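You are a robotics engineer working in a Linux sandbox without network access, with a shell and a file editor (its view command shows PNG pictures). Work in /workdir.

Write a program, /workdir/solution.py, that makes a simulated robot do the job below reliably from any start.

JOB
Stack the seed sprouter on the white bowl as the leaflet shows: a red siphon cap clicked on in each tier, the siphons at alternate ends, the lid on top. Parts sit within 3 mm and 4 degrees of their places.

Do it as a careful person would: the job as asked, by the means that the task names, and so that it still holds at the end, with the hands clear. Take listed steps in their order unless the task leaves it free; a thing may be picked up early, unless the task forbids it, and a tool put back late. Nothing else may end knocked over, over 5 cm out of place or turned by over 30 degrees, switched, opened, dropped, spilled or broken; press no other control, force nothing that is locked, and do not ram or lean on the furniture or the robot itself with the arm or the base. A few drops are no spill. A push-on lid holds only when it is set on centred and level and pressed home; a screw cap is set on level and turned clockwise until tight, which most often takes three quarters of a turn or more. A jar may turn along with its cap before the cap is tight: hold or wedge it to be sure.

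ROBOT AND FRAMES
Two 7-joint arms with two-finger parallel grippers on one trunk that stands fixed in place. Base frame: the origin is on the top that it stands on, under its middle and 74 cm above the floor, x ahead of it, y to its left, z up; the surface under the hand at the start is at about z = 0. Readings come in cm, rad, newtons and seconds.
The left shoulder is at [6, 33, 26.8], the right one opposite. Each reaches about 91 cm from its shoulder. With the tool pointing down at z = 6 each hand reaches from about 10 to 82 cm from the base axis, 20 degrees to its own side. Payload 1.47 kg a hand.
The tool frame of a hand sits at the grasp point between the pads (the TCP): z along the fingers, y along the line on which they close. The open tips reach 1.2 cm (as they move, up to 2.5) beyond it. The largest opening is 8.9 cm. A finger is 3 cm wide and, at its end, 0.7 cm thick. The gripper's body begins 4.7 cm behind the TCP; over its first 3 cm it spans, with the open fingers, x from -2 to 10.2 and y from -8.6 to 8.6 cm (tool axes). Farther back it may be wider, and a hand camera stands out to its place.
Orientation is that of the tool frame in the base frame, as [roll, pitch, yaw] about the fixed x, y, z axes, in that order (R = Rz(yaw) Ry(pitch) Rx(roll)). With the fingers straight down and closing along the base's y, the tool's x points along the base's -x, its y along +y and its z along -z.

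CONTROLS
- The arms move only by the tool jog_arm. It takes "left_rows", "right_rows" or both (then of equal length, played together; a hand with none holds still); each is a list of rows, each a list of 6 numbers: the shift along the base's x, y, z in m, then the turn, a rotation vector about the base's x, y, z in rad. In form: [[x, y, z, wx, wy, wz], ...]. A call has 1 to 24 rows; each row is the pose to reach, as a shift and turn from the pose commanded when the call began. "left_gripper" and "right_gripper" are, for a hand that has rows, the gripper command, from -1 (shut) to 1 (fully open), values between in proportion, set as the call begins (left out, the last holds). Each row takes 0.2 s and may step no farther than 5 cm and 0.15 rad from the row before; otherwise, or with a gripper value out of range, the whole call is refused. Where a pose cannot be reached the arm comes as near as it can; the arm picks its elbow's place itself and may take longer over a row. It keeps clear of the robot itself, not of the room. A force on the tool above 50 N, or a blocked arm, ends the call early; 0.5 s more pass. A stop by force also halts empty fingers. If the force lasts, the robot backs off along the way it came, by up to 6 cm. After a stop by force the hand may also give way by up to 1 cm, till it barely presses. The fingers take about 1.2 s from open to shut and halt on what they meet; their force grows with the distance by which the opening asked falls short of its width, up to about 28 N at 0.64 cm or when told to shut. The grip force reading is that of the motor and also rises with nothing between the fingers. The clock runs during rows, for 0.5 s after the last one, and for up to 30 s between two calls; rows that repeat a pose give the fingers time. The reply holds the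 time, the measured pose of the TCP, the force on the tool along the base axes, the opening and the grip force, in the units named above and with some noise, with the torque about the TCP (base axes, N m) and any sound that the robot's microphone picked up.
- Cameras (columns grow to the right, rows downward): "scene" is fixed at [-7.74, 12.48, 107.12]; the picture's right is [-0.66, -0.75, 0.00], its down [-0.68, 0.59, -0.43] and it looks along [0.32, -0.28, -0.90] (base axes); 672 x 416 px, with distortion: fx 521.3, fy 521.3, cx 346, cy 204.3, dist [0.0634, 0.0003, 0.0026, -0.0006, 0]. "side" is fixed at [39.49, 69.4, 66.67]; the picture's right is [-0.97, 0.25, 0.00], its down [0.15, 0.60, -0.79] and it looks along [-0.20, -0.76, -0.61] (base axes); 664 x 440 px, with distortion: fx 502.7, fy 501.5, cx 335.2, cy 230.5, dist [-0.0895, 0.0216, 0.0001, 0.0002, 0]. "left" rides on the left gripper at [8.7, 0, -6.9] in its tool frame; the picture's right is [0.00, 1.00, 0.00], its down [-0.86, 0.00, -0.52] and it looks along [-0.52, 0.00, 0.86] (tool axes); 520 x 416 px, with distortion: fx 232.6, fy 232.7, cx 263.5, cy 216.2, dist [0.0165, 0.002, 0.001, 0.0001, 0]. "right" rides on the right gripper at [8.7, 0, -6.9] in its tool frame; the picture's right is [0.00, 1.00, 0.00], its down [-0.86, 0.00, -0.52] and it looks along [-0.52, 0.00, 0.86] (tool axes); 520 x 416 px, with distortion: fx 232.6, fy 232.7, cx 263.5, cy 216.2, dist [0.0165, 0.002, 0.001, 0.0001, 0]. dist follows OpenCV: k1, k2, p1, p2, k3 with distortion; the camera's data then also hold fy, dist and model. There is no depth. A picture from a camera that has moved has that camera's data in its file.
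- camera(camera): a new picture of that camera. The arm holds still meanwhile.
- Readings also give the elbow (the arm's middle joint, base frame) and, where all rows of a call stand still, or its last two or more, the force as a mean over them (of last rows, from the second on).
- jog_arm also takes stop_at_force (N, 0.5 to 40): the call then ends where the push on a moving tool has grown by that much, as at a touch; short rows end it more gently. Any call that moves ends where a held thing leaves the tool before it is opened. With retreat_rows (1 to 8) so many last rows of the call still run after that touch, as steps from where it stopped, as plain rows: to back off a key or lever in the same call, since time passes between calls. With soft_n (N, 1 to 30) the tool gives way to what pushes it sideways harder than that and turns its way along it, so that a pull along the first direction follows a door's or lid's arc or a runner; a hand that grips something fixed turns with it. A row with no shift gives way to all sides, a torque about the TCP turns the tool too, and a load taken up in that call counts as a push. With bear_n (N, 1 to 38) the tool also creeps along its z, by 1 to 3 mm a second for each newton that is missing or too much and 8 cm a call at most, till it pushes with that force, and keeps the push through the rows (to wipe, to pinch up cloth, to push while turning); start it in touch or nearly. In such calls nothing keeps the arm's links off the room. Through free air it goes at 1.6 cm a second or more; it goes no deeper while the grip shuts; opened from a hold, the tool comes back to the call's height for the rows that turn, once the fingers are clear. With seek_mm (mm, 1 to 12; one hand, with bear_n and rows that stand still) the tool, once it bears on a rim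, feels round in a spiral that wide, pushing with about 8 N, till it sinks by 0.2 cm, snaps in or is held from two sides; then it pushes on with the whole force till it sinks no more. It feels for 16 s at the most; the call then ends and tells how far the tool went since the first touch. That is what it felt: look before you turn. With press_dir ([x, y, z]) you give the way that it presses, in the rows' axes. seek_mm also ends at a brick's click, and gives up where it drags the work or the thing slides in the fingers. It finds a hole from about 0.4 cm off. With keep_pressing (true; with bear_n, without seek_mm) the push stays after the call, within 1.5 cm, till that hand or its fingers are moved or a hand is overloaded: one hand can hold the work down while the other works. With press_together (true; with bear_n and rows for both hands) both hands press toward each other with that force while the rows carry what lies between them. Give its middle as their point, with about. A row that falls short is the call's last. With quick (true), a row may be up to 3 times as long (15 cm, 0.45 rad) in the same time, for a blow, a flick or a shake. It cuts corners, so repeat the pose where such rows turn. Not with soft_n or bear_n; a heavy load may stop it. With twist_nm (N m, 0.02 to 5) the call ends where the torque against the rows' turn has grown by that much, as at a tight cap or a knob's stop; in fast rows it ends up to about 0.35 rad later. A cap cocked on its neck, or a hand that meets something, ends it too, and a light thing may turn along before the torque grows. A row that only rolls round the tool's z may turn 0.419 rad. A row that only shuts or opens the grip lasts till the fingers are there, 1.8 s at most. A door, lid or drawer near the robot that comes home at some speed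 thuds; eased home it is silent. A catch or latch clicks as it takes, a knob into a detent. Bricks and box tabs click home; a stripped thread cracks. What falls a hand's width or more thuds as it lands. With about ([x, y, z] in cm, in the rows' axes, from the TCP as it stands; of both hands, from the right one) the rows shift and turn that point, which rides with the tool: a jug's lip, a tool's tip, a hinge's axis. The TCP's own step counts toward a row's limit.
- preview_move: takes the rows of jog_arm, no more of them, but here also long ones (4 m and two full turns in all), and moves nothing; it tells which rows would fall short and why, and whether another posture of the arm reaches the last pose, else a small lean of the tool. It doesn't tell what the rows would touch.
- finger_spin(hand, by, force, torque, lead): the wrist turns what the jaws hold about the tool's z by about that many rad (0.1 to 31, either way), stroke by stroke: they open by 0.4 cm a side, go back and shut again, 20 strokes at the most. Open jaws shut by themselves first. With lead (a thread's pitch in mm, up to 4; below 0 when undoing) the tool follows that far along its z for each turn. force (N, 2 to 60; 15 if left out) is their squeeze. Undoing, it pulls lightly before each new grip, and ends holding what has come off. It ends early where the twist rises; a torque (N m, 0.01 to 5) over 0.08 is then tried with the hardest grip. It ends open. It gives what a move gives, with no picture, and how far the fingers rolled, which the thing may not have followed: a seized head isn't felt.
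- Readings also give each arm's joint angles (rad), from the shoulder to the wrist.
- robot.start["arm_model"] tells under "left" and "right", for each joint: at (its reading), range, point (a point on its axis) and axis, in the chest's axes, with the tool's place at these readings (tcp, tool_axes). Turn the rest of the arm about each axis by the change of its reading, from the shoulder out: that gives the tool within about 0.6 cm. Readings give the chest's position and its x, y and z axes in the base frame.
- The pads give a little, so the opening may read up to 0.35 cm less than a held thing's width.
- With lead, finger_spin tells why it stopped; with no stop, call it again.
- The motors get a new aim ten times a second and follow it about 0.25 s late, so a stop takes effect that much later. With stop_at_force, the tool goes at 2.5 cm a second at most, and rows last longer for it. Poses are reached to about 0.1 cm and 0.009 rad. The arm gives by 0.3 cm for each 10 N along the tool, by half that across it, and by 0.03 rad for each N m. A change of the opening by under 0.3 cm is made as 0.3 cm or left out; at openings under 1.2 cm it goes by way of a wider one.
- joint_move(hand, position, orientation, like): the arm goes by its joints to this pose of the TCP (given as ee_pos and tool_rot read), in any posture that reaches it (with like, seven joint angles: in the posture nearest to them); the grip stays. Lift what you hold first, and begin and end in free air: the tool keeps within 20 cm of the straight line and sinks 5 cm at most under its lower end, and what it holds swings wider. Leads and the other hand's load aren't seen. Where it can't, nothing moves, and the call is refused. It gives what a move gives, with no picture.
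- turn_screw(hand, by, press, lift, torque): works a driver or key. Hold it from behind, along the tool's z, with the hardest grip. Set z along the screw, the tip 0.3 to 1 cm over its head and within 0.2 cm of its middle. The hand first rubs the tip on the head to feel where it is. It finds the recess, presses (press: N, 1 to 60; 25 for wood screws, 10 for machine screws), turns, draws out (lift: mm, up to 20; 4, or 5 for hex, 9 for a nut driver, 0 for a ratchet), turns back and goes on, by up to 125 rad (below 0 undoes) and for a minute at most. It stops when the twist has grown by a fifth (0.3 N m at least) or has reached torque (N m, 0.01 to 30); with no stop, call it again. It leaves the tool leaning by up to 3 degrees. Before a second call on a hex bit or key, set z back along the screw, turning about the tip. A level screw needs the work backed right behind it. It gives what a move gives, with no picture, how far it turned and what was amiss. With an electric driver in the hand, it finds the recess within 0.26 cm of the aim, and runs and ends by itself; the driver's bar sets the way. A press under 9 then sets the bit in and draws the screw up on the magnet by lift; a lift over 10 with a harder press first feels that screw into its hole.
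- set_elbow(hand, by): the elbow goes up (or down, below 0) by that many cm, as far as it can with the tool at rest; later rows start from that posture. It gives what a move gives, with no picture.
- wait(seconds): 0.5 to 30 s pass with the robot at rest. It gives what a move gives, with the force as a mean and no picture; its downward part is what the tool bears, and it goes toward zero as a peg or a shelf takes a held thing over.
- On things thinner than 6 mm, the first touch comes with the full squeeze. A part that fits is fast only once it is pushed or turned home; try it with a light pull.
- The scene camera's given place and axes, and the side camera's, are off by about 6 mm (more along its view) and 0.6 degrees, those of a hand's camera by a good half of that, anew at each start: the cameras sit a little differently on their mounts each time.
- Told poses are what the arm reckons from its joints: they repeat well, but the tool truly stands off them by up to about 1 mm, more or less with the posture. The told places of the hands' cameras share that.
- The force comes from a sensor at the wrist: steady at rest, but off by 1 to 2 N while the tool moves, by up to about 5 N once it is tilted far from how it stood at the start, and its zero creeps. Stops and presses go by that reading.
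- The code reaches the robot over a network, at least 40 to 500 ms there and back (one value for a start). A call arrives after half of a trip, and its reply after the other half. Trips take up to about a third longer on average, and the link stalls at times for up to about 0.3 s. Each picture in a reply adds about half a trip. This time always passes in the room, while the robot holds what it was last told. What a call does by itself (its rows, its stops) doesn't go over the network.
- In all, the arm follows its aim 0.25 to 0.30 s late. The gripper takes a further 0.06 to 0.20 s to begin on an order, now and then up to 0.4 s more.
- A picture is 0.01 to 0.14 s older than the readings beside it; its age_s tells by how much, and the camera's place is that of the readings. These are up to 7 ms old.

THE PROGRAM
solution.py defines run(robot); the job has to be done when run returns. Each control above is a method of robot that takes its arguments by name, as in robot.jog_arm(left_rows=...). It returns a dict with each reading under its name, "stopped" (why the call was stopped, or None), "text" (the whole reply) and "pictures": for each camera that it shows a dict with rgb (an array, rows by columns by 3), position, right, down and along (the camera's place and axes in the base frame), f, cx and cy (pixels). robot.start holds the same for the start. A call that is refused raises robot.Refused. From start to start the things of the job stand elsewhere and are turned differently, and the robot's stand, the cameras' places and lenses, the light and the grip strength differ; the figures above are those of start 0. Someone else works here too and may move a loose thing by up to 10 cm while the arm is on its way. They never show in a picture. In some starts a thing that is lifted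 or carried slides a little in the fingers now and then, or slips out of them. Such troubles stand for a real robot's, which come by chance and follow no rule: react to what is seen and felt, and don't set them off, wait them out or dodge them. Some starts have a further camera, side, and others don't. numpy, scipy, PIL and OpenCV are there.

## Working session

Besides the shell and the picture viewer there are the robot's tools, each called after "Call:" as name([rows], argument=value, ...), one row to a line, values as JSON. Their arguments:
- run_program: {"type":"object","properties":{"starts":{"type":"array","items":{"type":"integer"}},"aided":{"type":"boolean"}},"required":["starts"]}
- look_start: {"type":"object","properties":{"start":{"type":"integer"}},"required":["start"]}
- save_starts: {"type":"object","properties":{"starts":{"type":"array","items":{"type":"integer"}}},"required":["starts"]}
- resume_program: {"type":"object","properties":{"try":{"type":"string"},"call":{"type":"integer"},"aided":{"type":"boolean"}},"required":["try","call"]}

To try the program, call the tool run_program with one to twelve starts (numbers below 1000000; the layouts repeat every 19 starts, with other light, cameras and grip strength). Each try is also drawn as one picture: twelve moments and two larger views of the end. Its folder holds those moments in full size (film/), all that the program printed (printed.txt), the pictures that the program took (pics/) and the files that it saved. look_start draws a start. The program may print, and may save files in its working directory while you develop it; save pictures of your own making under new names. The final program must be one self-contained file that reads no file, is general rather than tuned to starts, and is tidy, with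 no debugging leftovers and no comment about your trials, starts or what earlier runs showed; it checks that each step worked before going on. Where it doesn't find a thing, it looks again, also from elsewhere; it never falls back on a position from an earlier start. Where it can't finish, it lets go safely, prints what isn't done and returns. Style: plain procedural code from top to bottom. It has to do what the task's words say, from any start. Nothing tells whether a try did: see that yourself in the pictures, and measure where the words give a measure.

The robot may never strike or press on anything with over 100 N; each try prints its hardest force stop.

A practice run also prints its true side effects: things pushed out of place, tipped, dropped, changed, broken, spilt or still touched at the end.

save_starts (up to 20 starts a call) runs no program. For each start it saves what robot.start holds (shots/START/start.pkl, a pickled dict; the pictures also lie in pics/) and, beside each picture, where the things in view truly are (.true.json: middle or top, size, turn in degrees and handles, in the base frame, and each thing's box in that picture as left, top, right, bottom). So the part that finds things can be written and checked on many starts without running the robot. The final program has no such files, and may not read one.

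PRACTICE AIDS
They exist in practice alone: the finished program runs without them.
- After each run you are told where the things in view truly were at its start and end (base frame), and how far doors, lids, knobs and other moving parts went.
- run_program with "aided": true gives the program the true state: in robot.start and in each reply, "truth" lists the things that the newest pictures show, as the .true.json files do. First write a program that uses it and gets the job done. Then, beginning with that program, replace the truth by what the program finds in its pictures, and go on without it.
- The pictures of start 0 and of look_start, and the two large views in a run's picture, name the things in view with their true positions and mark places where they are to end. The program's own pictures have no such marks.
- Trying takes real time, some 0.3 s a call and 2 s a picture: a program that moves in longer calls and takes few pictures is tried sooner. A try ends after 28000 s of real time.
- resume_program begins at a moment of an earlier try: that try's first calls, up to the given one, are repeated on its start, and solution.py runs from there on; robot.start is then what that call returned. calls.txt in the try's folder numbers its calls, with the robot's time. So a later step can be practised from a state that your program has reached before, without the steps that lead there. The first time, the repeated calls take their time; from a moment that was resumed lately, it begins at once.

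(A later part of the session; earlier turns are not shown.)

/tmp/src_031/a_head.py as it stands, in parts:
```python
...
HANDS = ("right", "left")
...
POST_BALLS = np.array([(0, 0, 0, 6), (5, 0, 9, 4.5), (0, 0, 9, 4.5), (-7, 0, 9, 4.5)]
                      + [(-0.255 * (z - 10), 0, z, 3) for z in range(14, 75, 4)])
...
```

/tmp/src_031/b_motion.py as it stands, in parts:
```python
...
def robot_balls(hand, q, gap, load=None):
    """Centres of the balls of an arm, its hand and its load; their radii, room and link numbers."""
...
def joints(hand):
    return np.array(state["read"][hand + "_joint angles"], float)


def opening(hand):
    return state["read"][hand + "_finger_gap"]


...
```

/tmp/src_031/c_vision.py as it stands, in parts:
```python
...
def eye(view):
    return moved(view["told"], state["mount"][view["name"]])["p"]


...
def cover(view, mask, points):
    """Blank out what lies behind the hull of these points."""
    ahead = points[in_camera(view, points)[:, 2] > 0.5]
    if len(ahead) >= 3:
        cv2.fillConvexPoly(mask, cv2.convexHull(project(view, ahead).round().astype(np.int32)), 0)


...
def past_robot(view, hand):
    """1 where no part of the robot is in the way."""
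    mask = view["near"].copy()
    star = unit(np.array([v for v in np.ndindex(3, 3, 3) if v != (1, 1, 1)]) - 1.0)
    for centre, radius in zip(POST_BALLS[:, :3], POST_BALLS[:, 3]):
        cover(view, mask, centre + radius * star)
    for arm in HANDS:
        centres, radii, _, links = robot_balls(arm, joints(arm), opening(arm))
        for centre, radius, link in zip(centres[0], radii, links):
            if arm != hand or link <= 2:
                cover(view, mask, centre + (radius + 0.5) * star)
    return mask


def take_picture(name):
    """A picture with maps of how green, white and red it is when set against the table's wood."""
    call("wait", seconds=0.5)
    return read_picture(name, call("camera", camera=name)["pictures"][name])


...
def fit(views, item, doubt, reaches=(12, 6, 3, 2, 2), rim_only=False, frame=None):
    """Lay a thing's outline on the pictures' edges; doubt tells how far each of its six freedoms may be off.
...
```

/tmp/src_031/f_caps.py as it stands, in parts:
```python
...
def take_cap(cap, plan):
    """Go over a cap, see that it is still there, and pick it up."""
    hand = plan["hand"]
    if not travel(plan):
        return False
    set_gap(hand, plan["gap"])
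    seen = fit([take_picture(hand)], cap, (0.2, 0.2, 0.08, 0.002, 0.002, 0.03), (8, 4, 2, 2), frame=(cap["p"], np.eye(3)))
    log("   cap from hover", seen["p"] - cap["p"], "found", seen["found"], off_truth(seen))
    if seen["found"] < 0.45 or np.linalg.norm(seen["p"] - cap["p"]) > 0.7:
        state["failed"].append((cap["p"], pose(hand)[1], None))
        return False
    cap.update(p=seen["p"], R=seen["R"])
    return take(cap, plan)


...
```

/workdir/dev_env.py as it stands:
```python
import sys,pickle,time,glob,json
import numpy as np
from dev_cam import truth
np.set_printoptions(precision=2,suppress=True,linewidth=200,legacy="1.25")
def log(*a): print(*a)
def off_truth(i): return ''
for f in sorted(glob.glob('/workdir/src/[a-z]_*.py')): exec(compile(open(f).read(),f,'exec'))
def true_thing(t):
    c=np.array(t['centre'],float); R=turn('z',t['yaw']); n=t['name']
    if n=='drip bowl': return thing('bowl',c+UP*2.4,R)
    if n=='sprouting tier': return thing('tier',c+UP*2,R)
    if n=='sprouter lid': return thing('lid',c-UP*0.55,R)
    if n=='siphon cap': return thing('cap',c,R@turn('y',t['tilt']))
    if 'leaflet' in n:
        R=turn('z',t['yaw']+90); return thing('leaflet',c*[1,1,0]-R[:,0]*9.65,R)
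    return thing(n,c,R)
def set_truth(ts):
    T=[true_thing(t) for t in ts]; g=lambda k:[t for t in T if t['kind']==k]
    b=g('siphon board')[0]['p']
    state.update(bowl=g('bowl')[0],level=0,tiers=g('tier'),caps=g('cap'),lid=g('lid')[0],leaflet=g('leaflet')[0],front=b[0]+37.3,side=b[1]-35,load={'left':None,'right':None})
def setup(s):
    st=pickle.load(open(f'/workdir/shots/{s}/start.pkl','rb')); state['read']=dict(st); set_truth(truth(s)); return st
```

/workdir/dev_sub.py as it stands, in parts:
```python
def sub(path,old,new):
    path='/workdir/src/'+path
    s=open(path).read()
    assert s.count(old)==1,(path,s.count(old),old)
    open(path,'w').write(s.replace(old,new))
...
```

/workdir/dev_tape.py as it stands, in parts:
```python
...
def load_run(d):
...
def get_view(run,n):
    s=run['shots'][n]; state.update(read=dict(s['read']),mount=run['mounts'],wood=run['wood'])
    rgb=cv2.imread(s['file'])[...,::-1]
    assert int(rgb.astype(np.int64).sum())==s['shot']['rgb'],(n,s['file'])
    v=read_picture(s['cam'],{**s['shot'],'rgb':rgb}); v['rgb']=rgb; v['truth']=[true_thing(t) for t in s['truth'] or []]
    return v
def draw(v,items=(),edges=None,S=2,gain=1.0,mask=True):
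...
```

```bash
cd /workdir; cat dev_tape.py; sed -n 220,430p src/c_vision.py
```

```text
from dev_env import *
import re,os
def logname(d): return 'log.txt' if os.path.exists(d+'/log.txt') else 'printed.txt'
def load_run(d):
    d=glob.glob(f'/workdir/runs/{d}*')[0]
    tape=pickle.load(open(d+'/tape.pkl','rb'))
    pngs=[f for f in sorted(glob.glob(d+'/pics/*.png'),key=lambda f:int(os.path.basename(f).split('_')[0])) if not os.path.basename(f).startswith('000_')]
    k=0; shots={}; read={}
    for n,(name,kw,r) in enumerate(tape):
        if isinstance(r,str): continue
        if name!='camera': read={**read,**r}
        else:
            shots[n]=dict(file=pngs[k],cam=kw['camera'],shot=r['pictures'][kw['camera']],read=read,truth=r.get('truth')); k+=1
    mounts={'left':np.zeros(6),'right':np.zeros(6)}
    for l in open(d+'/'+logname(d if 'd' in dir() else run['dir'])):
        m=re.search(r'mount (\w+) \[(.*?)\] \[(.*?)\]',l)
        if m: mounts[m[1]]=np.r_[[float(x) for x in m[2].split()],np.radians([float(x) for x in m[3].split()])]
    run=dict(dir=d,tape=tape,shots=shots,mounts=mounts,wood={})
    for h in HANDS:
        get_view(run,min(n for n in shots if shots[n]['cam']==h))
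    return run
def get_view(run,n):
    s=run['shots'][n]; state.update(read=dict(s['read']),mount=run['mounts'],wood=run['wood'])
    rgb=cv2.imread(s['file'])[...,::-1]
    assert int(rgb.astype(np.int64).sum())==s['shot']['rgb'],(n,s['file'])
    v=read_picture(s['cam'],{**s['shot'],'rgb':rgb}); v['rgb']=rgb; v['truth']=[true_thing(t) for t in s['truth'] or []]
    return v
def draw(v,items=(),edges=None,S=2,gain=1.0,mask=True):
    im=cv2.resize(np.clip(v['rgb'][...,::-1]*gain,0,255).astype(np.uint8),None,fx=S,fy=S,interpolation=cv2.INTER_CUBIC)
    P=lambda px:np.round(((px+0.5)*S-0.5)*16).astype(np.int32)
    if mask:
        cs,_=cv2.findContours(cv2.resize(v['free'],None,fx=S,fy=S,interpolation=cv2.INTER_NEAREST).astype(np.uint8),cv2.RETR_LIST,cv2.CHAIN_APPROX_SIMPLE); cv2.drawContours(im,cs,-1,(255,128,0),1)
    for it,col in zip(items,[(0,255,255),(255,0,255),(255,255,0),(0,0,255)]*3):
        c=corners(it['kind']); n=32 if it['kind']=='cap' else 28
        for ring in c.reshape(-1,n,3):
            ring=np.vstack([np.linspace(a,b,6) for a,b in zip(ring,np.roll(ring,-1,0))])
            for q in P(project(v,placed(it,ring)))[::2]: cv2.circle(im,tuple(int(x) for x in q),8,col,-1,cv2.LINE_AA,4)
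    if edges is not None:
        for q in P(edges[1]): cv2.circle(im,tuple(int(x) for x in q),24,(0,0,255),-1,cv2.LINE_AA,4)
    return im
def near(v,kind,p):
    return min([t for t in v['truth'] if t['kind']==kind],key=lambda t:np.linalg.norm(t['p']-p))
def recal(run):
    txt=open(run['dir']+'/'+logname(d if 'd' in dir() else run['dir'])).read()
    for end,hand in [(int(m[1]),m[2]) for m in re.finditer(r'\[(\d+) \d+s\]\s+mount (\w+)',txt)]:
        sight=[]
        for n in [n for n in sorted(run['shots']) if n<=end and run['shots'][n]['cam']==hand][-6:]:
            v=get_view(run,n); b=[t for t in v['truth'] if t['kind']=='bowl'][0]
            sight.append((v,fit([v],b,(2,2,1,.02,.02,.2),rim_only=True)['edges'][0]))
        fit_mount(hand,b,sight)
    return run
def lines(run,pat):
    return [(int(m[1]),m[0]) for m in re.finditer(r'^\[(\d+) \d+s\]\s+'+pat+'.*$',open(run['dir']+'/'+logname(d if 'd' in dir() else run['dir'])).read(),re.M)]
def softened(errors, scale):
    """Errors far over the scale count less and less."""
    return np.sign(errors) * scale * np.sqrt(np.log1p((errors / scale) ** 2))


def fit(views, item, doubt, reaches=(12, 6, 3, 2, 2), rim_only=False, frame=None):
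    """Lay a thing's outline on the pictures' edges; doubt tells how far each of its six freedoms may be off.

    The result also holds the share of the outline that was found, and how well that fixes its place.
    """
    doubt = np.array(doubt, float)
    blur = BLUR * (2.4 if item["kind"] == "cap" else 1)
    change = np.zeros(7)        # the seventh is how far blur and shade shift all edges outward

    def errors(x):
        now = moved(item, x[:6] * doubt, frame)
        return np.concatenate([edge_errors(view, now, e) + blur * x[6] for view, e in zip(views, edges)])

    for reach in reaches:
        edges = [edge_points(view, moved(item, change[:6] * doubt, frame), reach, rim_only) for view in views]
        solution = least_squares(lambda x: np.r_[softened(errors(x), max(0.6, reach / 3)), x], change, max_nfev=25)
        change = solution.x
    left = np.abs(errors(change))
    J = solution.jac[:-7, :6][left < 1]
    spread = np.sqrt(np.diag(np.linalg.inv(J.T @ J + np.eye(6)))) * doubt
    return {**moved(item, change[:6] * doubt, frame), "found": (left < 1).sum() / max(sum(e[3] for e in edges), 8 if item["kind"] == "cap" else 20),
            "error": np.minimum(np.r_[left, np.abs(change)], 2).mean(), "spread": np.linalg.norm(spread[:3]), "edges": edges}


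def best_change(view, item, changes, frame, rim_only):
    """Of these changes, the one that best lays a thing's outline on the edge of its colour."""
    points, normals = contour(view, item, rim_only)
    pixels = project(view, np.array([placed(moved(item, change, frame), points) for change in changes]))
    share, score = view["share"][COLOUR[item["kind"]]], 0.0
    for width in (2, 4) if item["kind"] == "cap" else (3, 8):
        inner, outer = pixels - width * normals, pixels + width * normals
        score += (sample(share, inner) - sample(share, outer)) * sample(view["free"], inner) * sample(view["free"], outer)
    return changes[score.sum(1).argmax()]


def fit_mount(hand, bowl, sightings):
    """Correct a hand camera's told place from the bowl's rim in several pictures.

    Gives the bowl as it then stands, and whether all the pictures agree.
    """
    bowl = thing("bowl", [*bowl["p"][:2], BOWL_HEIGHT], turn("z", yaw_of(bowl["R"])))

    def errors(x):
        state["mount"][hand] = x[:6] * MOUNT_DOUBT
        now = moved(bowl, x[7:13] * STANDING["bowl"])
        return [edge_errors(view, {**now, "p": now["p"] + ARM_DOUBT * off}, edges) + BLUR * x[6]
                for (view, edges), off in zip(sightings, x[13:].reshape(-1, 3))]

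    x = np.zeros(13 + 3 * len(sightings))
    for scale in (8.0, 0.8):
        x = least_squares(lambda x: np.r_[softened(np.concatenate(errors(x)), scale), x], x, max_nfev=30).x
    left = np.array([np.median(np.abs(e)) for e in errors(x)])
    log("   mount", hand, state["mount"][hand][:3], np.degrees(state["mount"][hand][3:]), "bias", BLUR * x[6], left, moved(bowl, x[7:13] * STANDING["bowl"])["p"], "arm", np.abs(x[13:]).max() * ARM_DOUBT)
    return moved(bowl, x[7:13] * STANDING["bowl"]), left.max() < 0.7 and np.abs(x[13:]).max() < 6


# ---------------------------------------------------------------- finding things

def find_trays(views, kind, height, box, count):
    """The best places for a bowl, tier or lid within a box (x0, x1, y0, y1), each with its score."""
    cell = 0.4
    grid = ground_grid(box[0] - 10, box[1] + 10, box[2] - 10, box[3] + 10, cell, height - (1.5 if kind == "tier" else 0))
    image = from_above(views, COLOUR[kind], grid)[0]
    stamp = ground_grid(-10.4, 10.5, -10.4, 10.5, cell, 0.0)
    if kind == "tier":
        glare = from_above(views, "white", grid)[0]
        bonus = np.minimum(cv2.blur(image, (25, 25)) - 0.5, 0)
        image = np.maximum(image, np.minimum(image + glare, 0.7))
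    else:
        green, seen = from_above(views, "green", grid + UP * (1.0 if kind == "lid" else -2.0))
        knob = np.minimum(cv2.dilate(cv2.blur(green * seen, (3, 3)), np.ones((7, 7))), 0.8)
        bonus = 0.6 * (knob - 0.8 if kind == "lid" else -knob)
    yaws = np.arange(0, 180, 6)
    scores = []
    for yaw in yaws:
        d = across_outline(stamp @ turn("z", yaw))
        inner, outer = (d < -0.2) & (d > -2.5), (d > 0.2) & (d < 1.6)
        kernel = (inner / inner.sum() - 0.8 * outer / outer.sum()).astype(np.float32)
        scores.append(cv2.filter2D(image, -1, kernel) + bonus)
    scores = np.array(scores)[:, 25:-25, 25:-25]
    grid = grid[25:-25, 25:-25]
    found = []
    for _ in range(count):
        k, i, j = np.unravel_index(scores.argmax(), scores.shape)
        found.append({**thing(kind, [*grid[i, j, :2], height], turn("z", yaws[k])), "score": scores[k, i, j]})
        scores[:, across_outline((grid - found[-1]["p"]) @ found[-1]["R"]) < 3.5] = -1
    return found


def find_leaflet(views):
    """The leaflet is a long white sheet whose lower edge stands on the table, facing the robot."""
    grid = ground_grid(25, 80, -60, 70, 0.5, 0.0)
    image = from_above(views, "white", grid)[0]
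    stamp = ground_grid(-10, 10.1, -26, 26.1, 0.5, 0.0)
    best = (-np.inf, None)
    for yaw in np.arange(-16, 17, 1.0):
        x, y, _ = np.moveaxis(stamp @ turn("z", yaw), -1, 0)
        inner = (x > 0) & (x < 2) & (np.abs(y) < LEAFLET_HALF)
        outer = (np.abs(x) < 2) & (np.abs(y) < LEAFLET_HALF + 3) & ~inner
        score = cv2.filter2D(image, -1, (inner / inner.sum() - outer / outer.sum()).astype(np.float32))
        if score.max() > best[0]:
            best = (score.max(), thing("leaflet", grid.reshape(-1, 3)[score.argmax()], turn("z", yaw)))
    log("leaflet", best[0], best[1]["p"], yaw_of(best[1]["R"]))
    return best[1] if best[0] > 0.4 else None


def find_table_ends(views):
    """How far the wood runs to the right, where a wall stands, and to the left."""
    grid = ground_grid(12, 42, -90, 90, 1.0, 0.0)
    white, seen = from_above(views, "white", grid)
    wood = ((white < 0.25) & seen).mean(0) > 0.35
    return grid[0, wood, 1].min() + 1.5, grid[0, wood, 1].max()


def red_spots(view, height):
    """Cap-sized red spots: each with its place at this height, its pixel and its outline."""
    count, labels, stats, centres = cv2.connectedComponentsWithStats(
        ((view["share"]["red"] > 0.7) & (view["free"] > 0)).astype(np.uint8))
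    spots = []
    for k in np.flatnonzero(stats[1:count, 4] >= 5) + 1:
        direction = ray(view, centres[k])
        p = eye(view) + direction * (height - eye(view)[2]) / min(direction[2], -0.1)
        area = stats[k, 4] * (in_camera(view, p)[2] / view["focal"][0]) ** 2
        if 0.5 < area < 16 and view["share"]["red"][labels == k].max() > 0.99:
            hull = cv2.convexHull(np.argwhere(labels == k)[:, ::-1].astype(np.float32))[:, 0]
            spots.append({"p": p, "pixel": hull.min(0) / 2 + hull.max(0) / 2, "hull": hull, "area": area})
    return spots


def fit_cap(views, spots):
    """A cap from its spot in each of two or more pictures, with either end taken for the shut one."""
    across = [np.eye(3) - np.outer(d, d) for d in (ray(view, spot["pixel"]) for view, spot in zip(views, spots))]
    p = np.linalg.solve(sum(across), sum(M @ eye(view) for M, view in zip(across, views)))
    angles = np.linspace(0, 2 * np.pi, 16, endpoint=False)
    ways = np.array([np.cos(angles), np.sin(angles)])

    def misfit(cap):
        gaps = [(project(view, placed(cap, corners("cap"))) @ ways).max(0) - (spot["hull"] @ ways).max(0)
                for view, spot in zip(views, spots)]
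        return sum(np.var(gap[:8] + gap[8:]) for gap in gaps)

    caps = []
    for tilts, lean_doubt in (((0,), 0.01), ((90,), 0.01), ((30, 60), 0.3)):
        guesses = [thing("cap", p, turn("z", yaw) @ turn("y", tilt)) for tilt in tilts for yaw in range(0, 360, 12)]
        guess = min(guesses, key=misfit)
        level = (p, turn("z", np.degrees(np.arctan2(-guess["R"][0, 1], guess["R"][1, 1]))))
        cap = fit(views, guess, (1, 1, 1, 0.01, lean_doubt, 0.5), (4, 3, 2, 2), frame=level)
        leaning = 15 < tilt_of(cap["R"]) % 90 < 75
        if leaning or lean_doubt < 0.1:
            caps.append((cap["found"] - cap["error"] / 3 - 0.06 * leaning, cap))
    log("   cap fits", [(round(tilt_of(c["R"])), round(c["found"], 2), round(c["error"], 2)) for _, c in caps])
    cap = max(caps, key=lambda pair: pair[0])[1]
    tilt, heading = tilt_of(cap["R"]), heading_of(cap["R"][:, 2])
    return {**cap, "R": turn("z", heading) @ turn("y", tilt if 15 < tilt % 90 < 75 else 90 * round(tilt / 90))}


def hole_votes(view, cap):
    """Above 0 where the picture shows that the cap's z points to its shut end, below 0 for the reverse.

    The open end has a hole that is darker than the wall on either side of it.
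    """
    sight = unit(eye(view) - cap["p"]) @ cap["R"]
    end, across = np.sign(sight[2]), unit(np.cross(UP, sight) + [1e-3, 0, 0])
    a, b = np.meshgrid([-0.66, 0.66, -0.25, -0.12, 0, 0.12, 0.25], np.linspace(-0.3, 0.3, 7))
    pixels = project(view, placed(cap, UP * end * CAP_HALF + a[..., None] * across + b[..., None] * np.cross(UP, across)))
    if sample(view["free"], pixels).min() < 0.99 or sample(view["share"]["red"], pixels[:, :2]).mean(0).min() < 0.3:
        return 0.0
    bright = sample(view["bright"], pixels)
    ratio = np.percentile(bright[:, 2:], 20) / bright[:, :2].mean(0).min()
    log("   end", end, "facing", abs(sight[2]), "ratio", ratio) if abs(sight[2]) > 0.33 else None
    return end * np.clip((ratio - 0.87) / 0.12, -1, 1) * np.clip((abs(sight[2]) - 0.33) / 0.22, 0, 1)


def spigot_votes(view, tier):
    """Above 0 where the spigot is at the tier's +x end: it is round, and the ribs stop short of it."""
    marks = []
    for end in (1, -1):
        patch = ground_grid(4.0, 6.3, -3.2, 3.21, 0.08, -3.5) * [end, 1, 1]
        pixels = project(view, placed(tier, patch))
        if sample(view["free"], pixels).mean() < 0.95:
            return 0.0
        image = np.log(sample(view["bright"], pixels) + 10)
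        side, strips = np.abs(patch[0, :, 1]), image.mean(0)
        ribs = np.abs(strips - gaussian_filter1d(strips, 3))[(side > 1.4) & (side < 3)].mean()
        marks.append(np.log((np.abs(image[4:] - image[:-4])[:, side < 1.0].mean() + 1e-3) / (ribs + 1e-3)))
    log("   spigot", marks[0] - marks[1])
    return marks[0] - marks[1]


def dot_votes(view, bowl):
    """Above 0 where the picture shows that the bowl's blue dot is on its -y wall, below 0 for the reverse."""
    angles = np.linspace(0, 2 * np.pi, 12, endpoint=False)
    for side in (-1, 1):
        middle = np.array([0.0, side * HALF_WIDTH, -BOWL_HEIGHT / 2])
        disc = middle + 0.55 * np.c_[np.cos(angles), np.zeros(12), np.sin(angles)]
        pixels = project(view, placed(bowl, np.array([disc, disc + [2.3, 0, 0], disc - [2.3, 0, 0]])))
        facing = unit(eye(view) - placed(bowl, middle)) @ bowl["R"][:, 1] * side
        if facing > 0.25 and sample(view["free"], pixels).min() > 0.99:
            blue = sample(view["blue"], pixels).mean(1)
            log("   dot side", side, "facing", facing, blue[0] - blue[1:].mean())
            return -side * np.clip((blue[0] - blue[1:].mean() - 0.12) / 0.1, -1, 1)
    return 0.0
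```

```bash
cd /workdir; cat src/a_head.py; cat src/d_look.py
```

```text
"""Stack the seed sprouter on its bowl in the leaflet's order: tier, cap, tier, cap, tier, cap, lid.

Lengths are in cm, forces in N.  A thing is a dict with its kind, its place p and its axes R.
The origin of a bowl or tier is the middle of its rim, with x toward the (first) siphon; that of
the lid is the middle of its upper face; that of a cap is its middle, with z toward its shut end.
"""
import cv2
import numpy as np
from scipy.ndimage import gaussian_filter1d, map_coordinates
from scipy.optimize import least_squares
from scipy.spatial.distance import cdist
from scipy.spatial.transform import Rotation

# ---------------------------------------------------------------- the parts

HALF_LENGTH, HALF_WIDTH, CORNER = 7.5, 5.0, 1.6
WALL = 0.28
BOWL_HEIGHT = 4.8
TIER_RISE = 3.4             # from rim to rim in the stack
FOOT = 0.6                  # how far a tier or the lid reaches into the rim below it
LID_PLATE = 0.3
KNOB_RADIUS, KNOB_HEIGHT = 1.1, 2.0
CAP_RADIUS, CAP_HALF = 0.85, 1.1
SPIGOT = np.array([4.85, 0.0, -3.2])     # the cap's seat in a tier
BOARD = 0.9
LEAFLET_HALF, LEAFLET_SLOPE, LEAFLET_HEIGHT = 21.0, 13.5, 26.5
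LEAFLET_DEPTH = 19.3        # with its stand, which reaches nearly to the back wall
SHELF_DEPTH, SHELF_HEIGHT = 22.5, 72.0      # on that wall, with room to spare; its brackets slope down to the wall
COLOUR = {"bowl": "white", "tier": "green", "lid": "white", "cap": "red"}
# How far a standing thing's place (cm) and turn (rad) may be off a rough sighting.
STANDING = {"bowl": (3, 3, 0.05, 1e-3, 1e-3, 0.2), "tier": (3, 3, 0.5, 0.01, 0.01, 0.2), "lid": (3, 3, 0.7, 0.1, 0.1, 0.2)}
# The same for a held thing, along and about the tool's axes.
SLIDE = {"tier": (0.4, 0.05, 0.3, 0.01, 0.06, 0.005), "lid": (0.3, 0.1, 0.2, 0.005, 0.05, 0.05),
         "cap": (0.15, 0.04, 0.15, 0.001, 0.001, 0.001)}
OPEN_GAP = {"tier": 2.5, "lid": 4.2, "cap": 3.2}
HELD_GAP = {"tier": (0.12, 0.6), "lid": (1.5, 2.7), "cap": (1.3, 2.95)}
# Where to aim, off the measured seat, as long as a part does not go in.
NUDGES = ((0, 0), (0, 0), (0.14, 0.12), (-0.14, -0.12), (0.14, -0.12), (-0.14, 0.12))
DEPTH = {"bowl": BOWL_HEIGHT, "tier": TIER_RISE + FOOT, "lid": LID_PLATE + FOOT}

# ---------------------------------------------------------------- the robot

HANDS = ("right", "left")
MIRROR = {"left": -1.0, "right": 1.0}
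SHOULDER = {"left": np.array([6.0, 33.0, 26.8]), "right": np.array([6.0, -33.0, 26.8])}
LINKS = np.array([[0, 0, 0], [0, 0, 0], [0, 0, 29.3], [5.25, 0, 0], [-7.75, 0, 34.25], [0, 0, 0], [-7.6, 0, 9.7]])
JOINT_MIN = np.array([-3.05, -1.4, -1.6, 0.45, -2.1, 0.0, -3.05])
JOINT_MAX = np.array([3.05, 2.05, 1.6, 3.159, 2.1, 3.10, 3.05])
JOINT_SPARE = np.array([0.25, 0.35, 0.25, 0.14, 0.2, 0.15, 0.25])
SELF_ROOM = 3.6             # the robot keeps this far from its own links
FOOT_ROOM = 8.4             # and a hand this far from the axis of either arm's foot
# Balls that fill the right arm (the left one mirrors it): link, place in the link's frame, radius.
ARM_BALLS = np.array([
    (0, 0, 0, -28.8, 5.0), (0, 0, 0, -22, 4.8), (0, 0, 0, -17, 4.6), (0, 0, 0, -12, 4.6), (0, 0, 0, -6, 4.8),
    (0, 0, 0, 0, 5), (1, 0, 7.5, 0, 5), (1, 0, 7.5, 6, 4.6), (1, 0, 7.5, 12, 5), (1, 0, 0, 12, 5),
    (1, 0, 0, 18, 4.6), (2, 2, 0, -6, 5), (2, 2.5, 0.5, -1, 7.5), (3, 0, -7.5, 0, 4.8), (3, -7.75, -7.5, 7.75, 4.8),
    (3, -7.75, 0, 8, 4.8), (3, -7.75, 0, 14, 4.2), (4, 0, 0, -15, 4.2), (4, 0, -3, -10, 3.6), (4, 0, -7, -5, 3.4),
    (4, 0, -7, 0, 4), (5, 0, 0, 0, 4.2), (5, 0, 3, 0, 4), (5, -7.6, 0, -3, 4.6), (5, -7.6, 0, 4, 4.2)])
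# The post between the arms, as balls in the base frame.
POST_BALLS = np.array([(0, 0, 0, 6), (5, 0, 9, 4.5), (0, 0, 9, 4.5), (-7, 0, 9, 4.5)]
                      + [(-0.255 * (z - 10), 0, z, 3) for z in range(14, 75, 4)])
CAMERA_PLACE = np.array([8.66, 0.0, -6.88])         # in the tool frame
CAMERA_SLANT = 31.1
CAMERA_ALONG = np.array([-np.sin(np.radians(CAMERA_SLANT)), 0.0, np.cos(np.radians(CAMERA_SLANT))])
CAMERA_DOWN = np.cross(CAMERA_ALONG, [0.0, 1.0, 0.0])
MOUNT_DOUBT = np.array([0.25, 0.25, 0.5, 0.005, 0.005, 0.005])
ARM_DOUBT = 0.04            # how far the tool may stand off its told place
LOOKOUT = np.array([0.0, -0.95, 0.0, 2.42, 0.2, 1.42, 0.0])
PARKED = np.array([0.0, -0.7, 0.0, 1.7, 0.0, 2.0, 0.0])
BLUR = 0.25                 # pixels
WIDE = 8.9
PAD_HALF = 1.5
LEANS = (-40, -30, -15, 0, 15, 30, 45, 50, 60)      # of the tool, in degrees, at which it can work on the table
DETOUR = 15.0               # the cost of a grip with which a thing has to be set down and taken again
SAFE_HEIGHT = 5.6           # over all that lies loose on the table
LOW_HEIGHT = 3.3            # over the loose caps; a cap is carried no higher than it has to be
UP = np.array([0.0, 0.0, 1.0])

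# What the program knows: the newest readings, the cameras' corrections and the things on the table.
state = {}


def turn(axis, degrees):
    return Rotation.from_euler(axis, degrees, degrees=True).as_matrix()


def unit(v):
    return v / np.maximum(np.linalg.norm(v, axis=-1, keepdims=True), 1e-9)


def heading_of(v):
    return np.degrees(np.arctan2(v[1], v[0]))


def yaw_of(R):
    return heading_of(R[:, 0])


def tilt_of(R):
    return np.degrees(np.arccos(np.clip(R[2, 2], -1, 1)))


def angle_between(A, B):
    return np.degrees(Rotation.from_matrix(A @ B.T).magnitude())


def wrap(degrees):
    return (degrees + 180) % 360 - 180


def thing(kind, p, R):
    return {"kind": kind, "p": np.array(p, float), "R": np.array(R, float)}


def tool_axes(yaw, lean=0.0):
    """Fingers down, camera toward yaw; a lean above 0 raises the camera's side."""
    return turn("z", yaw) @ turn("y", -lean) @ np.diag([1.0, -1.0, -1.0])


def tip_reach(gap):
    """How far the finger tips stand beyond the TCP at this opening."""
    return np.sqrt(5.5 ** 2 - (gap / 2 - 0.9) ** 2) - 3.0


def other(hand):
    return "left" if hand == "right" else "right"


# ---------------------------------------------------------------- looking about

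def busy_penalty(hand):
    """It is worth a little to go on with the arm that is at work."""
    return 0.6 * (np.abs(joints(hand) - PARKED).max() < 0.2)


def aim(target, eyes, hands=HANDS, most=22.0):
    """A plan to put a hand camera at one of these (cost, place), with the target well in its picture."""
    options = []
    for cost, place in eyes:
        sight = unit(target - place)
        for lean in (CAMERA_SLANT, 12.0, -8.0):
            for yaw in range(0, 360, 30):
                R = tool_axes(yaw, lean)
                off = np.degrees(np.arccos(min(1.0, sight @ R @ CAMERA_ALONG)))
                if off < most and sight @ R @ CAMERA_DOWN < 0.15:
                    options.append({"cost": cost + off / 50, "route": [(place - R @ CAMERA_PLACE, R)]})
    return cheapest(choose(hand, [{**option, "cost": option["cost"] + busy_penalty(hand)} for option in options],
                           WIDE, floor=SAFE_HEIGHT + 0.4) for hand in hands)


def look(plan):
    if not (plan and travel(plan)):
        return None
    set_gap(plan["hand"], WIDE)
    return take_picture(plan["hand"])


def look_down(target, height, hands=HANDS):
    eyes = [(np.hypot(x, y) / 3 + up / 5, target + [x, y, height + up])
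            for x, y in ((0, 0), (3, 0), (0, 3), (0, -3), (7, 0)) for up in (0, 4)]
    return look(aim(target, eyes, hands))


def nearer_hand(item):
    return "left" if item["p"][1] > 0 else "right"


def box_round(item, reach):
    x, y, _ = item["p"]
    return x - reach, x + reach, y - reach, y + reach


def same_way(item, like):
    """These things look the same after half a turn: take the way round that is nearer to the known one."""
    return item if item["R"][:, 0] @ like["R"][:, 0] > 0 else {**item, "R": item["R"] @ turn("z", 180)}


def well_seen(item, share=0.6):
    return item is not None and item["found"] > share and item["spread"] < 0.25


def stack_top():
    return stack_parts()[-1]


def note_stack(top):
    yaw = yaw_of(top["R"]) + 180 * max(state["level"] - 1, 0)
    state["bowl"] = thing("bowl", top["p"] - UP * TIER_RISE * state["level"], turn("z", yaw))
    if state["level"] == 0 or np.linalg.norm(top["p"][:2] - state["plumb"]) > 0.5:
        state["plumb"] = top["p"][:2]


def find_stack(view):
    """Measure the stack's top rim anew; someone may have shifted it."""
    top = stack_top()
    doubt = (1, 1, 0.1, 0.003, 0.003, 0.1)
    seen = fit([view], top, doubt, rim_only=True)
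    if not well_seen(seen, 0.75):
        view = hide(view, [state["leaflet"]])
        rough = find_trays([view], top["kind"], top["p"][2], box_round(top, 12), 1)[0]
        again = fit([view], same_way(rough, top), doubt, rim_only=True)
        seen = again if again["found"] > seen["found"] else seen
    log("   stack", seen["p"], yaw_of(seen["R"]), "shift", seen["p"] - top["p"], "found", seen["found"], seen["spread"], "tilt", tilt_of(seen["R"]), off_truth(seen))
    if not well_seen(seen, 0.55) or abs(seen["p"][2] - top["p"][2]) > 0.5:
        return False
    note_stack(seen)
    return True


def extra_views():
    """Pictures from over the corners and the middle of the table."""
    views = []
    for x, y in ((22, 40), (45, 45), (33, 0), (14, -14), (24, state["side"] + 14), (48, state["side"] + 16)):
        views.append(look_down(np.array([x, y, 0.0]), 34))
    return [view for view in views if view]


def survey(thorough=False):
    """Find roughly all that is not stacked yet; tells whether all of it was found."""
    views = extra_views() if thorough else []
    for hand in sorted(HANDS, key=busy_penalty) * 2:
        go_to(hand, LOOKOUT)
    for hand in HANDS:
        set_gap(hand, WIDE)
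        views.append(take_picture(hand))
    if state["leaflet"] is None:
        state["leaflet"] = find_leaflet(views)
        state["side"], state["end"] = find_table_ends(views)
        if state["leaflet"] is not None:
            state["front"] = state["leaflet"]["p"][0] + LEAFLET_DEPTH
    views = [hide(view, [state["leaflet"]]) for view in views]
    table = (6, state["front"] - 5, state["side"] + 3, state["end"] - 3)
    lid = find_trays(views, "lid", BOARD + DEPTH["lid"], table, 1)[0]
    state["lid"] = lid if lid["score"] > 0.55 else None
    if state["level"] == 0 and state["astray"] is None:
        bowl = find_trays([hide(view, [state["lid"]]) for view in views], "bowl", BOWL_HEIGHT, table, 1)[0]
        if bowl["score"] > 0.5 and (state["bowl"] is None or np.linalg.norm(bowl["p"] - state["bowl"]["p"]) > 3):
            state["bowl"] = same_way(bowl, state["bowl"] or bowl)
    others = [hide(view, stack_parts() + [state["lid"]]) for view in views]
    tiers = find_trays(others, "tier", BOARD + DEPTH["tier"], table, 5)
    taken = [item["p"] for item in stack_parts() + [state["lid"]] if item is not None] + list(SHOULDER.values())
    state["tiers"] = [tier for tier in tiers if tier["score"] > 0.42
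                      and all(np.linalg.norm((tier["p"] - p)[:2]) > 6 for p in taken)][:3 - state["level"]]
    state["caps"] = []
    for view in sorted(views, key=lambda view: eye(view)[1]):
        for spot in red_spots(hide(view, stack_parts()), 1.5):
            x, y, _ = spot["p"]
            known = [cap for cap in state["caps"] if cap["source"] is not view]
            if -12 < x < state["front"] + 3 and state["side"] - 3 < y < state["end"] + 1:
                if all(np.linalg.norm(cap["p"] - spot["p"]) > 3 for cap in known):
                    state["caps"].append({**thing("cap", spot["p"], np.eye(3)), "source": view})
    log("survey", *[(t["kind"], t["p"], round(t["score"], 2)) for t in [lid] + tiers], "caps", [c["p"] for c in state["caps"]], "bowl", state["bowl"] and state["bowl"]["p"], state["side"], state["end"])
    return all_found()


def all_found():
    loose = len(state["tiers"]) + len(state["caps"]) + (state["lid"] is not None) + (state["astray"] is not None)
    return state["bowl"] is not None and loose + state["level"] + state["clicked"] + state["capped"] >= 7


def bowl_views(hand):
    """Where to look at the bowl from: near and far, off the picture's middle, and from both long sides."""
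    bowl = state["bowl"]
    outward = heading_of(bowl["p"] - SHOULDER[hand])
    views = []
    for yaw, aside, height in ((130, 0, 17), (0, 11, 24), (0, -11, 24), (-130, 0, 19)):
        options = []
        for swing in (0, 20, -20, 40, -40):
            for lean in (CAMERA_SLANT, 18.0):
                R = tool_axes(outward + yaw + swing, lean)
                place = bowl["p"] + UP * height + aside * R[:, 1]
                options.append({"cost": abs(swing) / 40 + (lean < 20), "route": [(place - R @ CAMERA_PLACE, R)]})
        views.append(options)
    for side in (90, -90):
        options = []
        for swing in (0, 15, -15, 30, -30):
            for slant in (44, 36):
                R = tool_axes(yaw_of(bowl["R"]) + side + swing, CAMERA_SLANT - slant)
                route = [(bowl["p"] - R @ (22 * CAMERA_ALONG + CAMERA_PLACE), R)]
                options.append({"cost": abs(swing) / 30 + (slant < 40), "route": route})
        views.insert(1 if (yaw_of(bowl["R"]) + side - outward) % 360 < 180 else -1, options)
    return views


def calibrate(hand):
    """Learn how the hand's camera really sits, from the bowl; also see on which side the bowl's blue dot is."""
    sightings, plans = [], bowl_views(hand)
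    for options in plans:
        view = look(choose(hand, options, WIDE, floor=SAFE_HEIGHT + 0.4))
        if view is None:
            continue
        view = hide(view, [state["leaflet"], state["lid"]])
        rough = same_way(find_trays([view], "bowl", BOWL_HEIGHT, box_round(state["bowl"], 12), 1)[0], state["bowl"])
        seen = fit([view], rough, (2, 2, 1, 0.02, 0.02, 0.2), rim_only=True)
        log("   bowl", seen["p"], yaw_of(seen["R"]), rough["score"], seen["found"], seen["spread"])
        if rough["score"] > 0.4 and np.linalg.norm((rough["p"] - state["bowl"]["p"])[:2]) > 3:
            state["bowl"] = rough
            return False
        if well_seen(seen):
            sightings.append((view, seen["edges"][0]))
    if len(sightings) < 4:
        return False
    bowl, agree = fit_mount(hand, state["bowl"], sightings)
    if not agree:
        state["mount"][hand] = np.zeros(6)
        return False
    state["dot"] += sum(dot_votes(view, bowl) for view, _ in sightings)
    note_stack(bowl)
    return True


def measure_tray(view, item):
    """A loose tier or the lid in a near picture, wherever it now stands."""
    kind = item["kind"]
    masked = hide(view, [other for other in obstacles([item]) if other["kind"] in ("leaflet", "bowl")])
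    seen = fit([view], item, STANDING[kind])
    if not well_seen(seen, 0.8):
        for rough in find_trays([masked], kind, item["p"][2], box_round(item, 12), 2):
            taken = any(np.linalg.norm((rough["p"] - o["p"])[:2]) < 4 for o in obstacles([item]) if o["kind"] == kind)
            for doubt in (STANDING[kind], (3, 3, 3, 0.3, 0.3, 0.3)) if rough["score"] > 0.35 and not taken else ():
                again = fit([view], same_way(rough, item), doubt, (20, 12, 6, 3, 2, 2))
                seen = again if again["found"] > seen["found"] + 0.05 else seen
    log("  ", kind, seen["p"], yaw_of(seen["R"]), "tilt", tilt_of(seen["R"]), "shift", seen["p"] - item["p"], "found", seen["found"], seen["spread"], off_truth(seen))
    if not well_seen(seen):
        return None
    shift = np.linalg.norm((seen["p"] - item["p"])[:2])
    item.update(p=seen["p"], R=seen["R"])
    return shift


def inspect_tray(item):
    """Look at a loose tier or the lid from straight above; of a tier, also see at which end its spigot is."""
    votes = 0.0
    for height in (18, 21, 16, 24):
        view = look_down(item["p"], height, [nearer_hand(item)]) or look_down(item["p"], height)
        shift = measure_tray(view, item) if view else None
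        if shift is None or shift > 2.5:
            continue
        votes += spigot_votes(view, item) if item["kind"] == "tier" else 9.0
        if abs(votes) > 1.5:
            item["R"] = item["R"] @ turn("z", 0 if votes > 0 else 180)
            return True
    return False


def nearest_spot(view, cap, reach=12.0):
    """The red spot that is this cap, and none of the others."""
    others = [c for c in state["caps"] if c is not cap]
    spots = red_spots(hide(view, [state["leaflet"]]), cap["p"][2])
    if state["clicked"] == state["level"] or cap["p"][2] < BOWL_HEIGHT:
        spots = [s for s in spots if all(sample(hide(view, stack_parts())["free"], s["pixel"][None]) > 0)]
    spots = [s for s in spots if np.linalg.norm(s["p"] - cap["p"]) < min(
        [reach] + [max(d, 12 * (d > 2.5)) for d in (np.linalg.norm((s["p"] - c["p"])[:2]) for c in others)])]
    return min(spots, key=lambda spot: np.linalg.norm(spot["p"] - cap["p"]), default=None)


def cap_eyes(cap, views, ends):
    """Places to see a cap from: in free sight, well apart from the earlier ones and, if asked, facing an end."""
    eyes = []
    blocking = obstacles([cap])
    for slant in (0, 20, 35, 48):
        for heading in range(0, 360, 30) if slant else (0,):
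            way = turn("z", heading) @ turn("y", slant) @ UP
            line = cap["p"] + np.linspace(1.5, 16, 20)[:, None] * way
            nearest = min([np.degrees(np.arccos(min(1, way @ unit(eye(view) - cap["p"])))) for view in views] + [40])
            room = min([distance_to(item, line).min() for item in blocking] + [1.6])
            facing = abs(way @ cap["R"][:, 2]) if ends else 1.0
            if room > 0.4 and nearest > 18 and facing > 0.45:
                cost = (40 - nearest) / 12 + 2.5 * (1.6 - room) + (0 if views else slant / 30) + 8 * max(0.72 - facing, 0)
                eyes += [(cost, cap["p"] + 19 * way), (cost + 0.5, cap["p"] + 23 * way)]
    return eyes


def inspect_cap(cap, hands=HANDS):
    """Look at a cap from several sides till its place and axis are known; also try to see which end is open."""
    views, spots, missed, known = [], [], [], False
    for looks in range(7):
        plan = aim(cap["p"], cap_eyes(cap, views + missed, known), [views[0]["name"]] if views else hands)
        if known and (plan is None or plan["cost"] > 6 or len(views) > 3):
            break
        if plan is None and views:
            hands, views, spots = [other(views[0]["name"])], [], []
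            continue
        view = look(plan)
        if view is None:
            continue
        spot = nearest_spot(view, cap)
        if spot is None:
            missed.append(view)
            if len(missed) > 1:
                return False
            continue
        if np.linalg.norm(spot["p"] - cap["p"]) > 2.5:
            views, spots, known = [], [], False
            cap["p"] = spot["p"]
            continue
        views, spots = views + [view], spots + [spot]
        if len(views) == 1:
            cap["p"] = spot["p"]
            continue
        seen = fit_cap(views[-3:], spots[-3:])
        log("   cap", seen["p"], seen["R"][:, 2], "found", seen["found"], seen["spread"], off_truth(seen))
        known = well_seen(seen, 0.7 if looks < 3 else 0.55) and seen["p"][2] > 0.3
        if not known:
            views, spots = views[-1:], spots[-1:]
            continue
        votes = sum(hole_votes(view, seen) for view in views)
        cap.update(p=seen["p"], R=seen["R"] @ turn("x", 0 if votes >= 0 else 180), sure=abs(votes) >= 0.8)
        if cap["sure"]:
            break
    return known
```

```bash
cd /workdir; cat > /tmp/t.py <<'E'
from dev_tape import *
run=load_run('032_start169')
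v=get_view(run,380)
cv2.imwrite('v/p.png',draw(v,[t for t in v['truth'] if t['kind']=='cap']))
E
PYTHONPATH=.:$PYTHONPATH python /tmp/t.py
```

```text
(no output)
```

View /workdir/v/p.png

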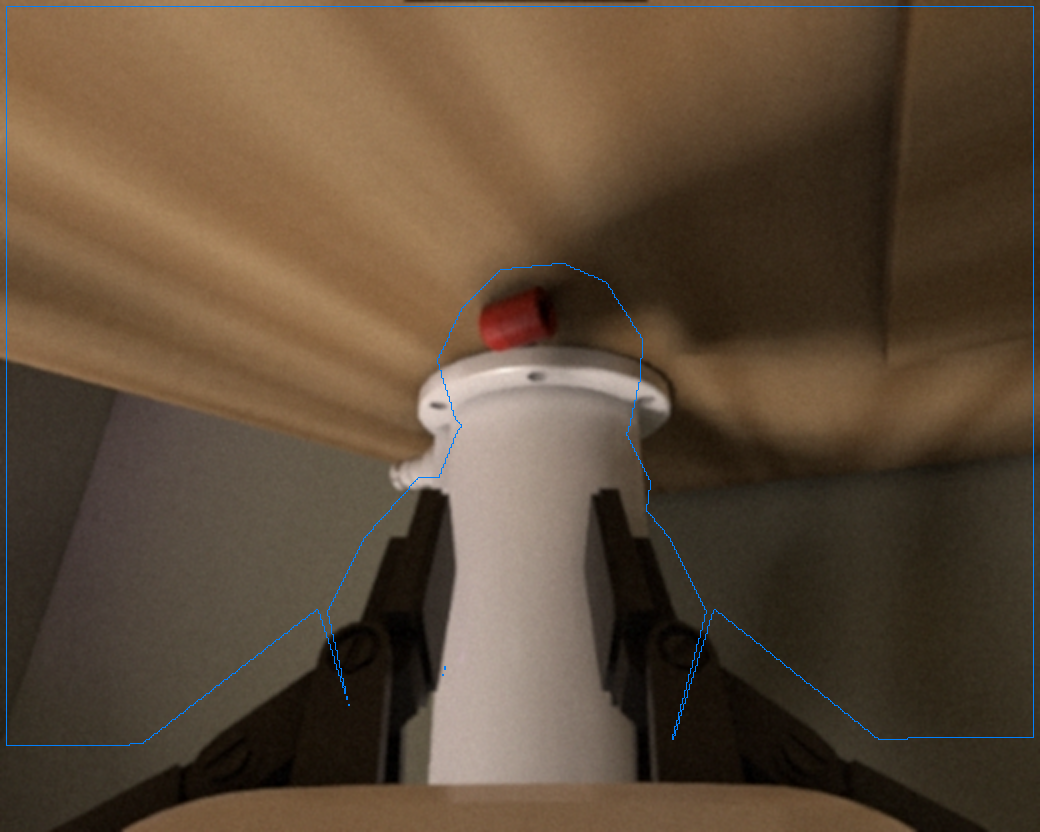

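```bash
cd /workdir; cp -r src /tmp/src_032; cat > /tmp/t.py <<'E'
from dev_sub import *
sub('c_vision.py','''    for centre, radius in zip(POST_BALLS[:, :3], POST_BALLS[:, 3]):
        cover(view, mask, centre + radius * star)
    for arm in HANDS:
        centres, radii, _, links = robot_balls(arm, joints(arm), opening(arm))
        for centre, radius, link in zip(centres[0], radii, links):
            if arm != hand or link <= 2:
                cover(view, mask, centre + (radius + 0.5) * star)
    return mask
''','''    balls = list(zip(POST_BALLS[:, :3], POST_BALLS[:, 3]))
    for arm in HANDS:
        centres, radii, _, links = robot_balls(arm, joints(arm), opening(arm))
        balls += [(c, r + 0.5) for c, r, link in zip(centres[0], radii, links) if arm != hand or link <= 2]
    for centre, radius in balls:
        cover(view, mask, np.maximum(centre + radius * star, [-np.inf, -np.inf, 0.0]))
    return mask
''')
sub('f_caps.py','''    seen = fit([take_picture(hand)], cap, (0.2, 0.2, 0.08, 0.002, 0.002, 0.03), (8, 4, 2, 2), frame=(cap["p"], np.eye(3)))
''','''    view = take_picture(hand)
    doubt = (0.2, 0.2, 0.08, 0.002, 0.002, 0.03)
    seen = fit([{**view, "free": view["near"]}], cap, doubt, (8, 4, 2, 2), frame=(cap["p"], np.eye(3)))
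''')
E
PYTHONPATH=.:$PYTHONPATH python /tmp/t.py; python build.py dev; cat > /tmp/t.py <<'E'
from dev_tape import *
run=load_run('032_start169')
v=get_view(run,380)
cv2.imwrite('v/p.png',draw(v,[t for t in v['truth'] if t['kind']=='cap']))
E
PYTHONPATH=.:$PYTHONPATH python /tmp/t.py
```

```text
dev 2043 lines
```

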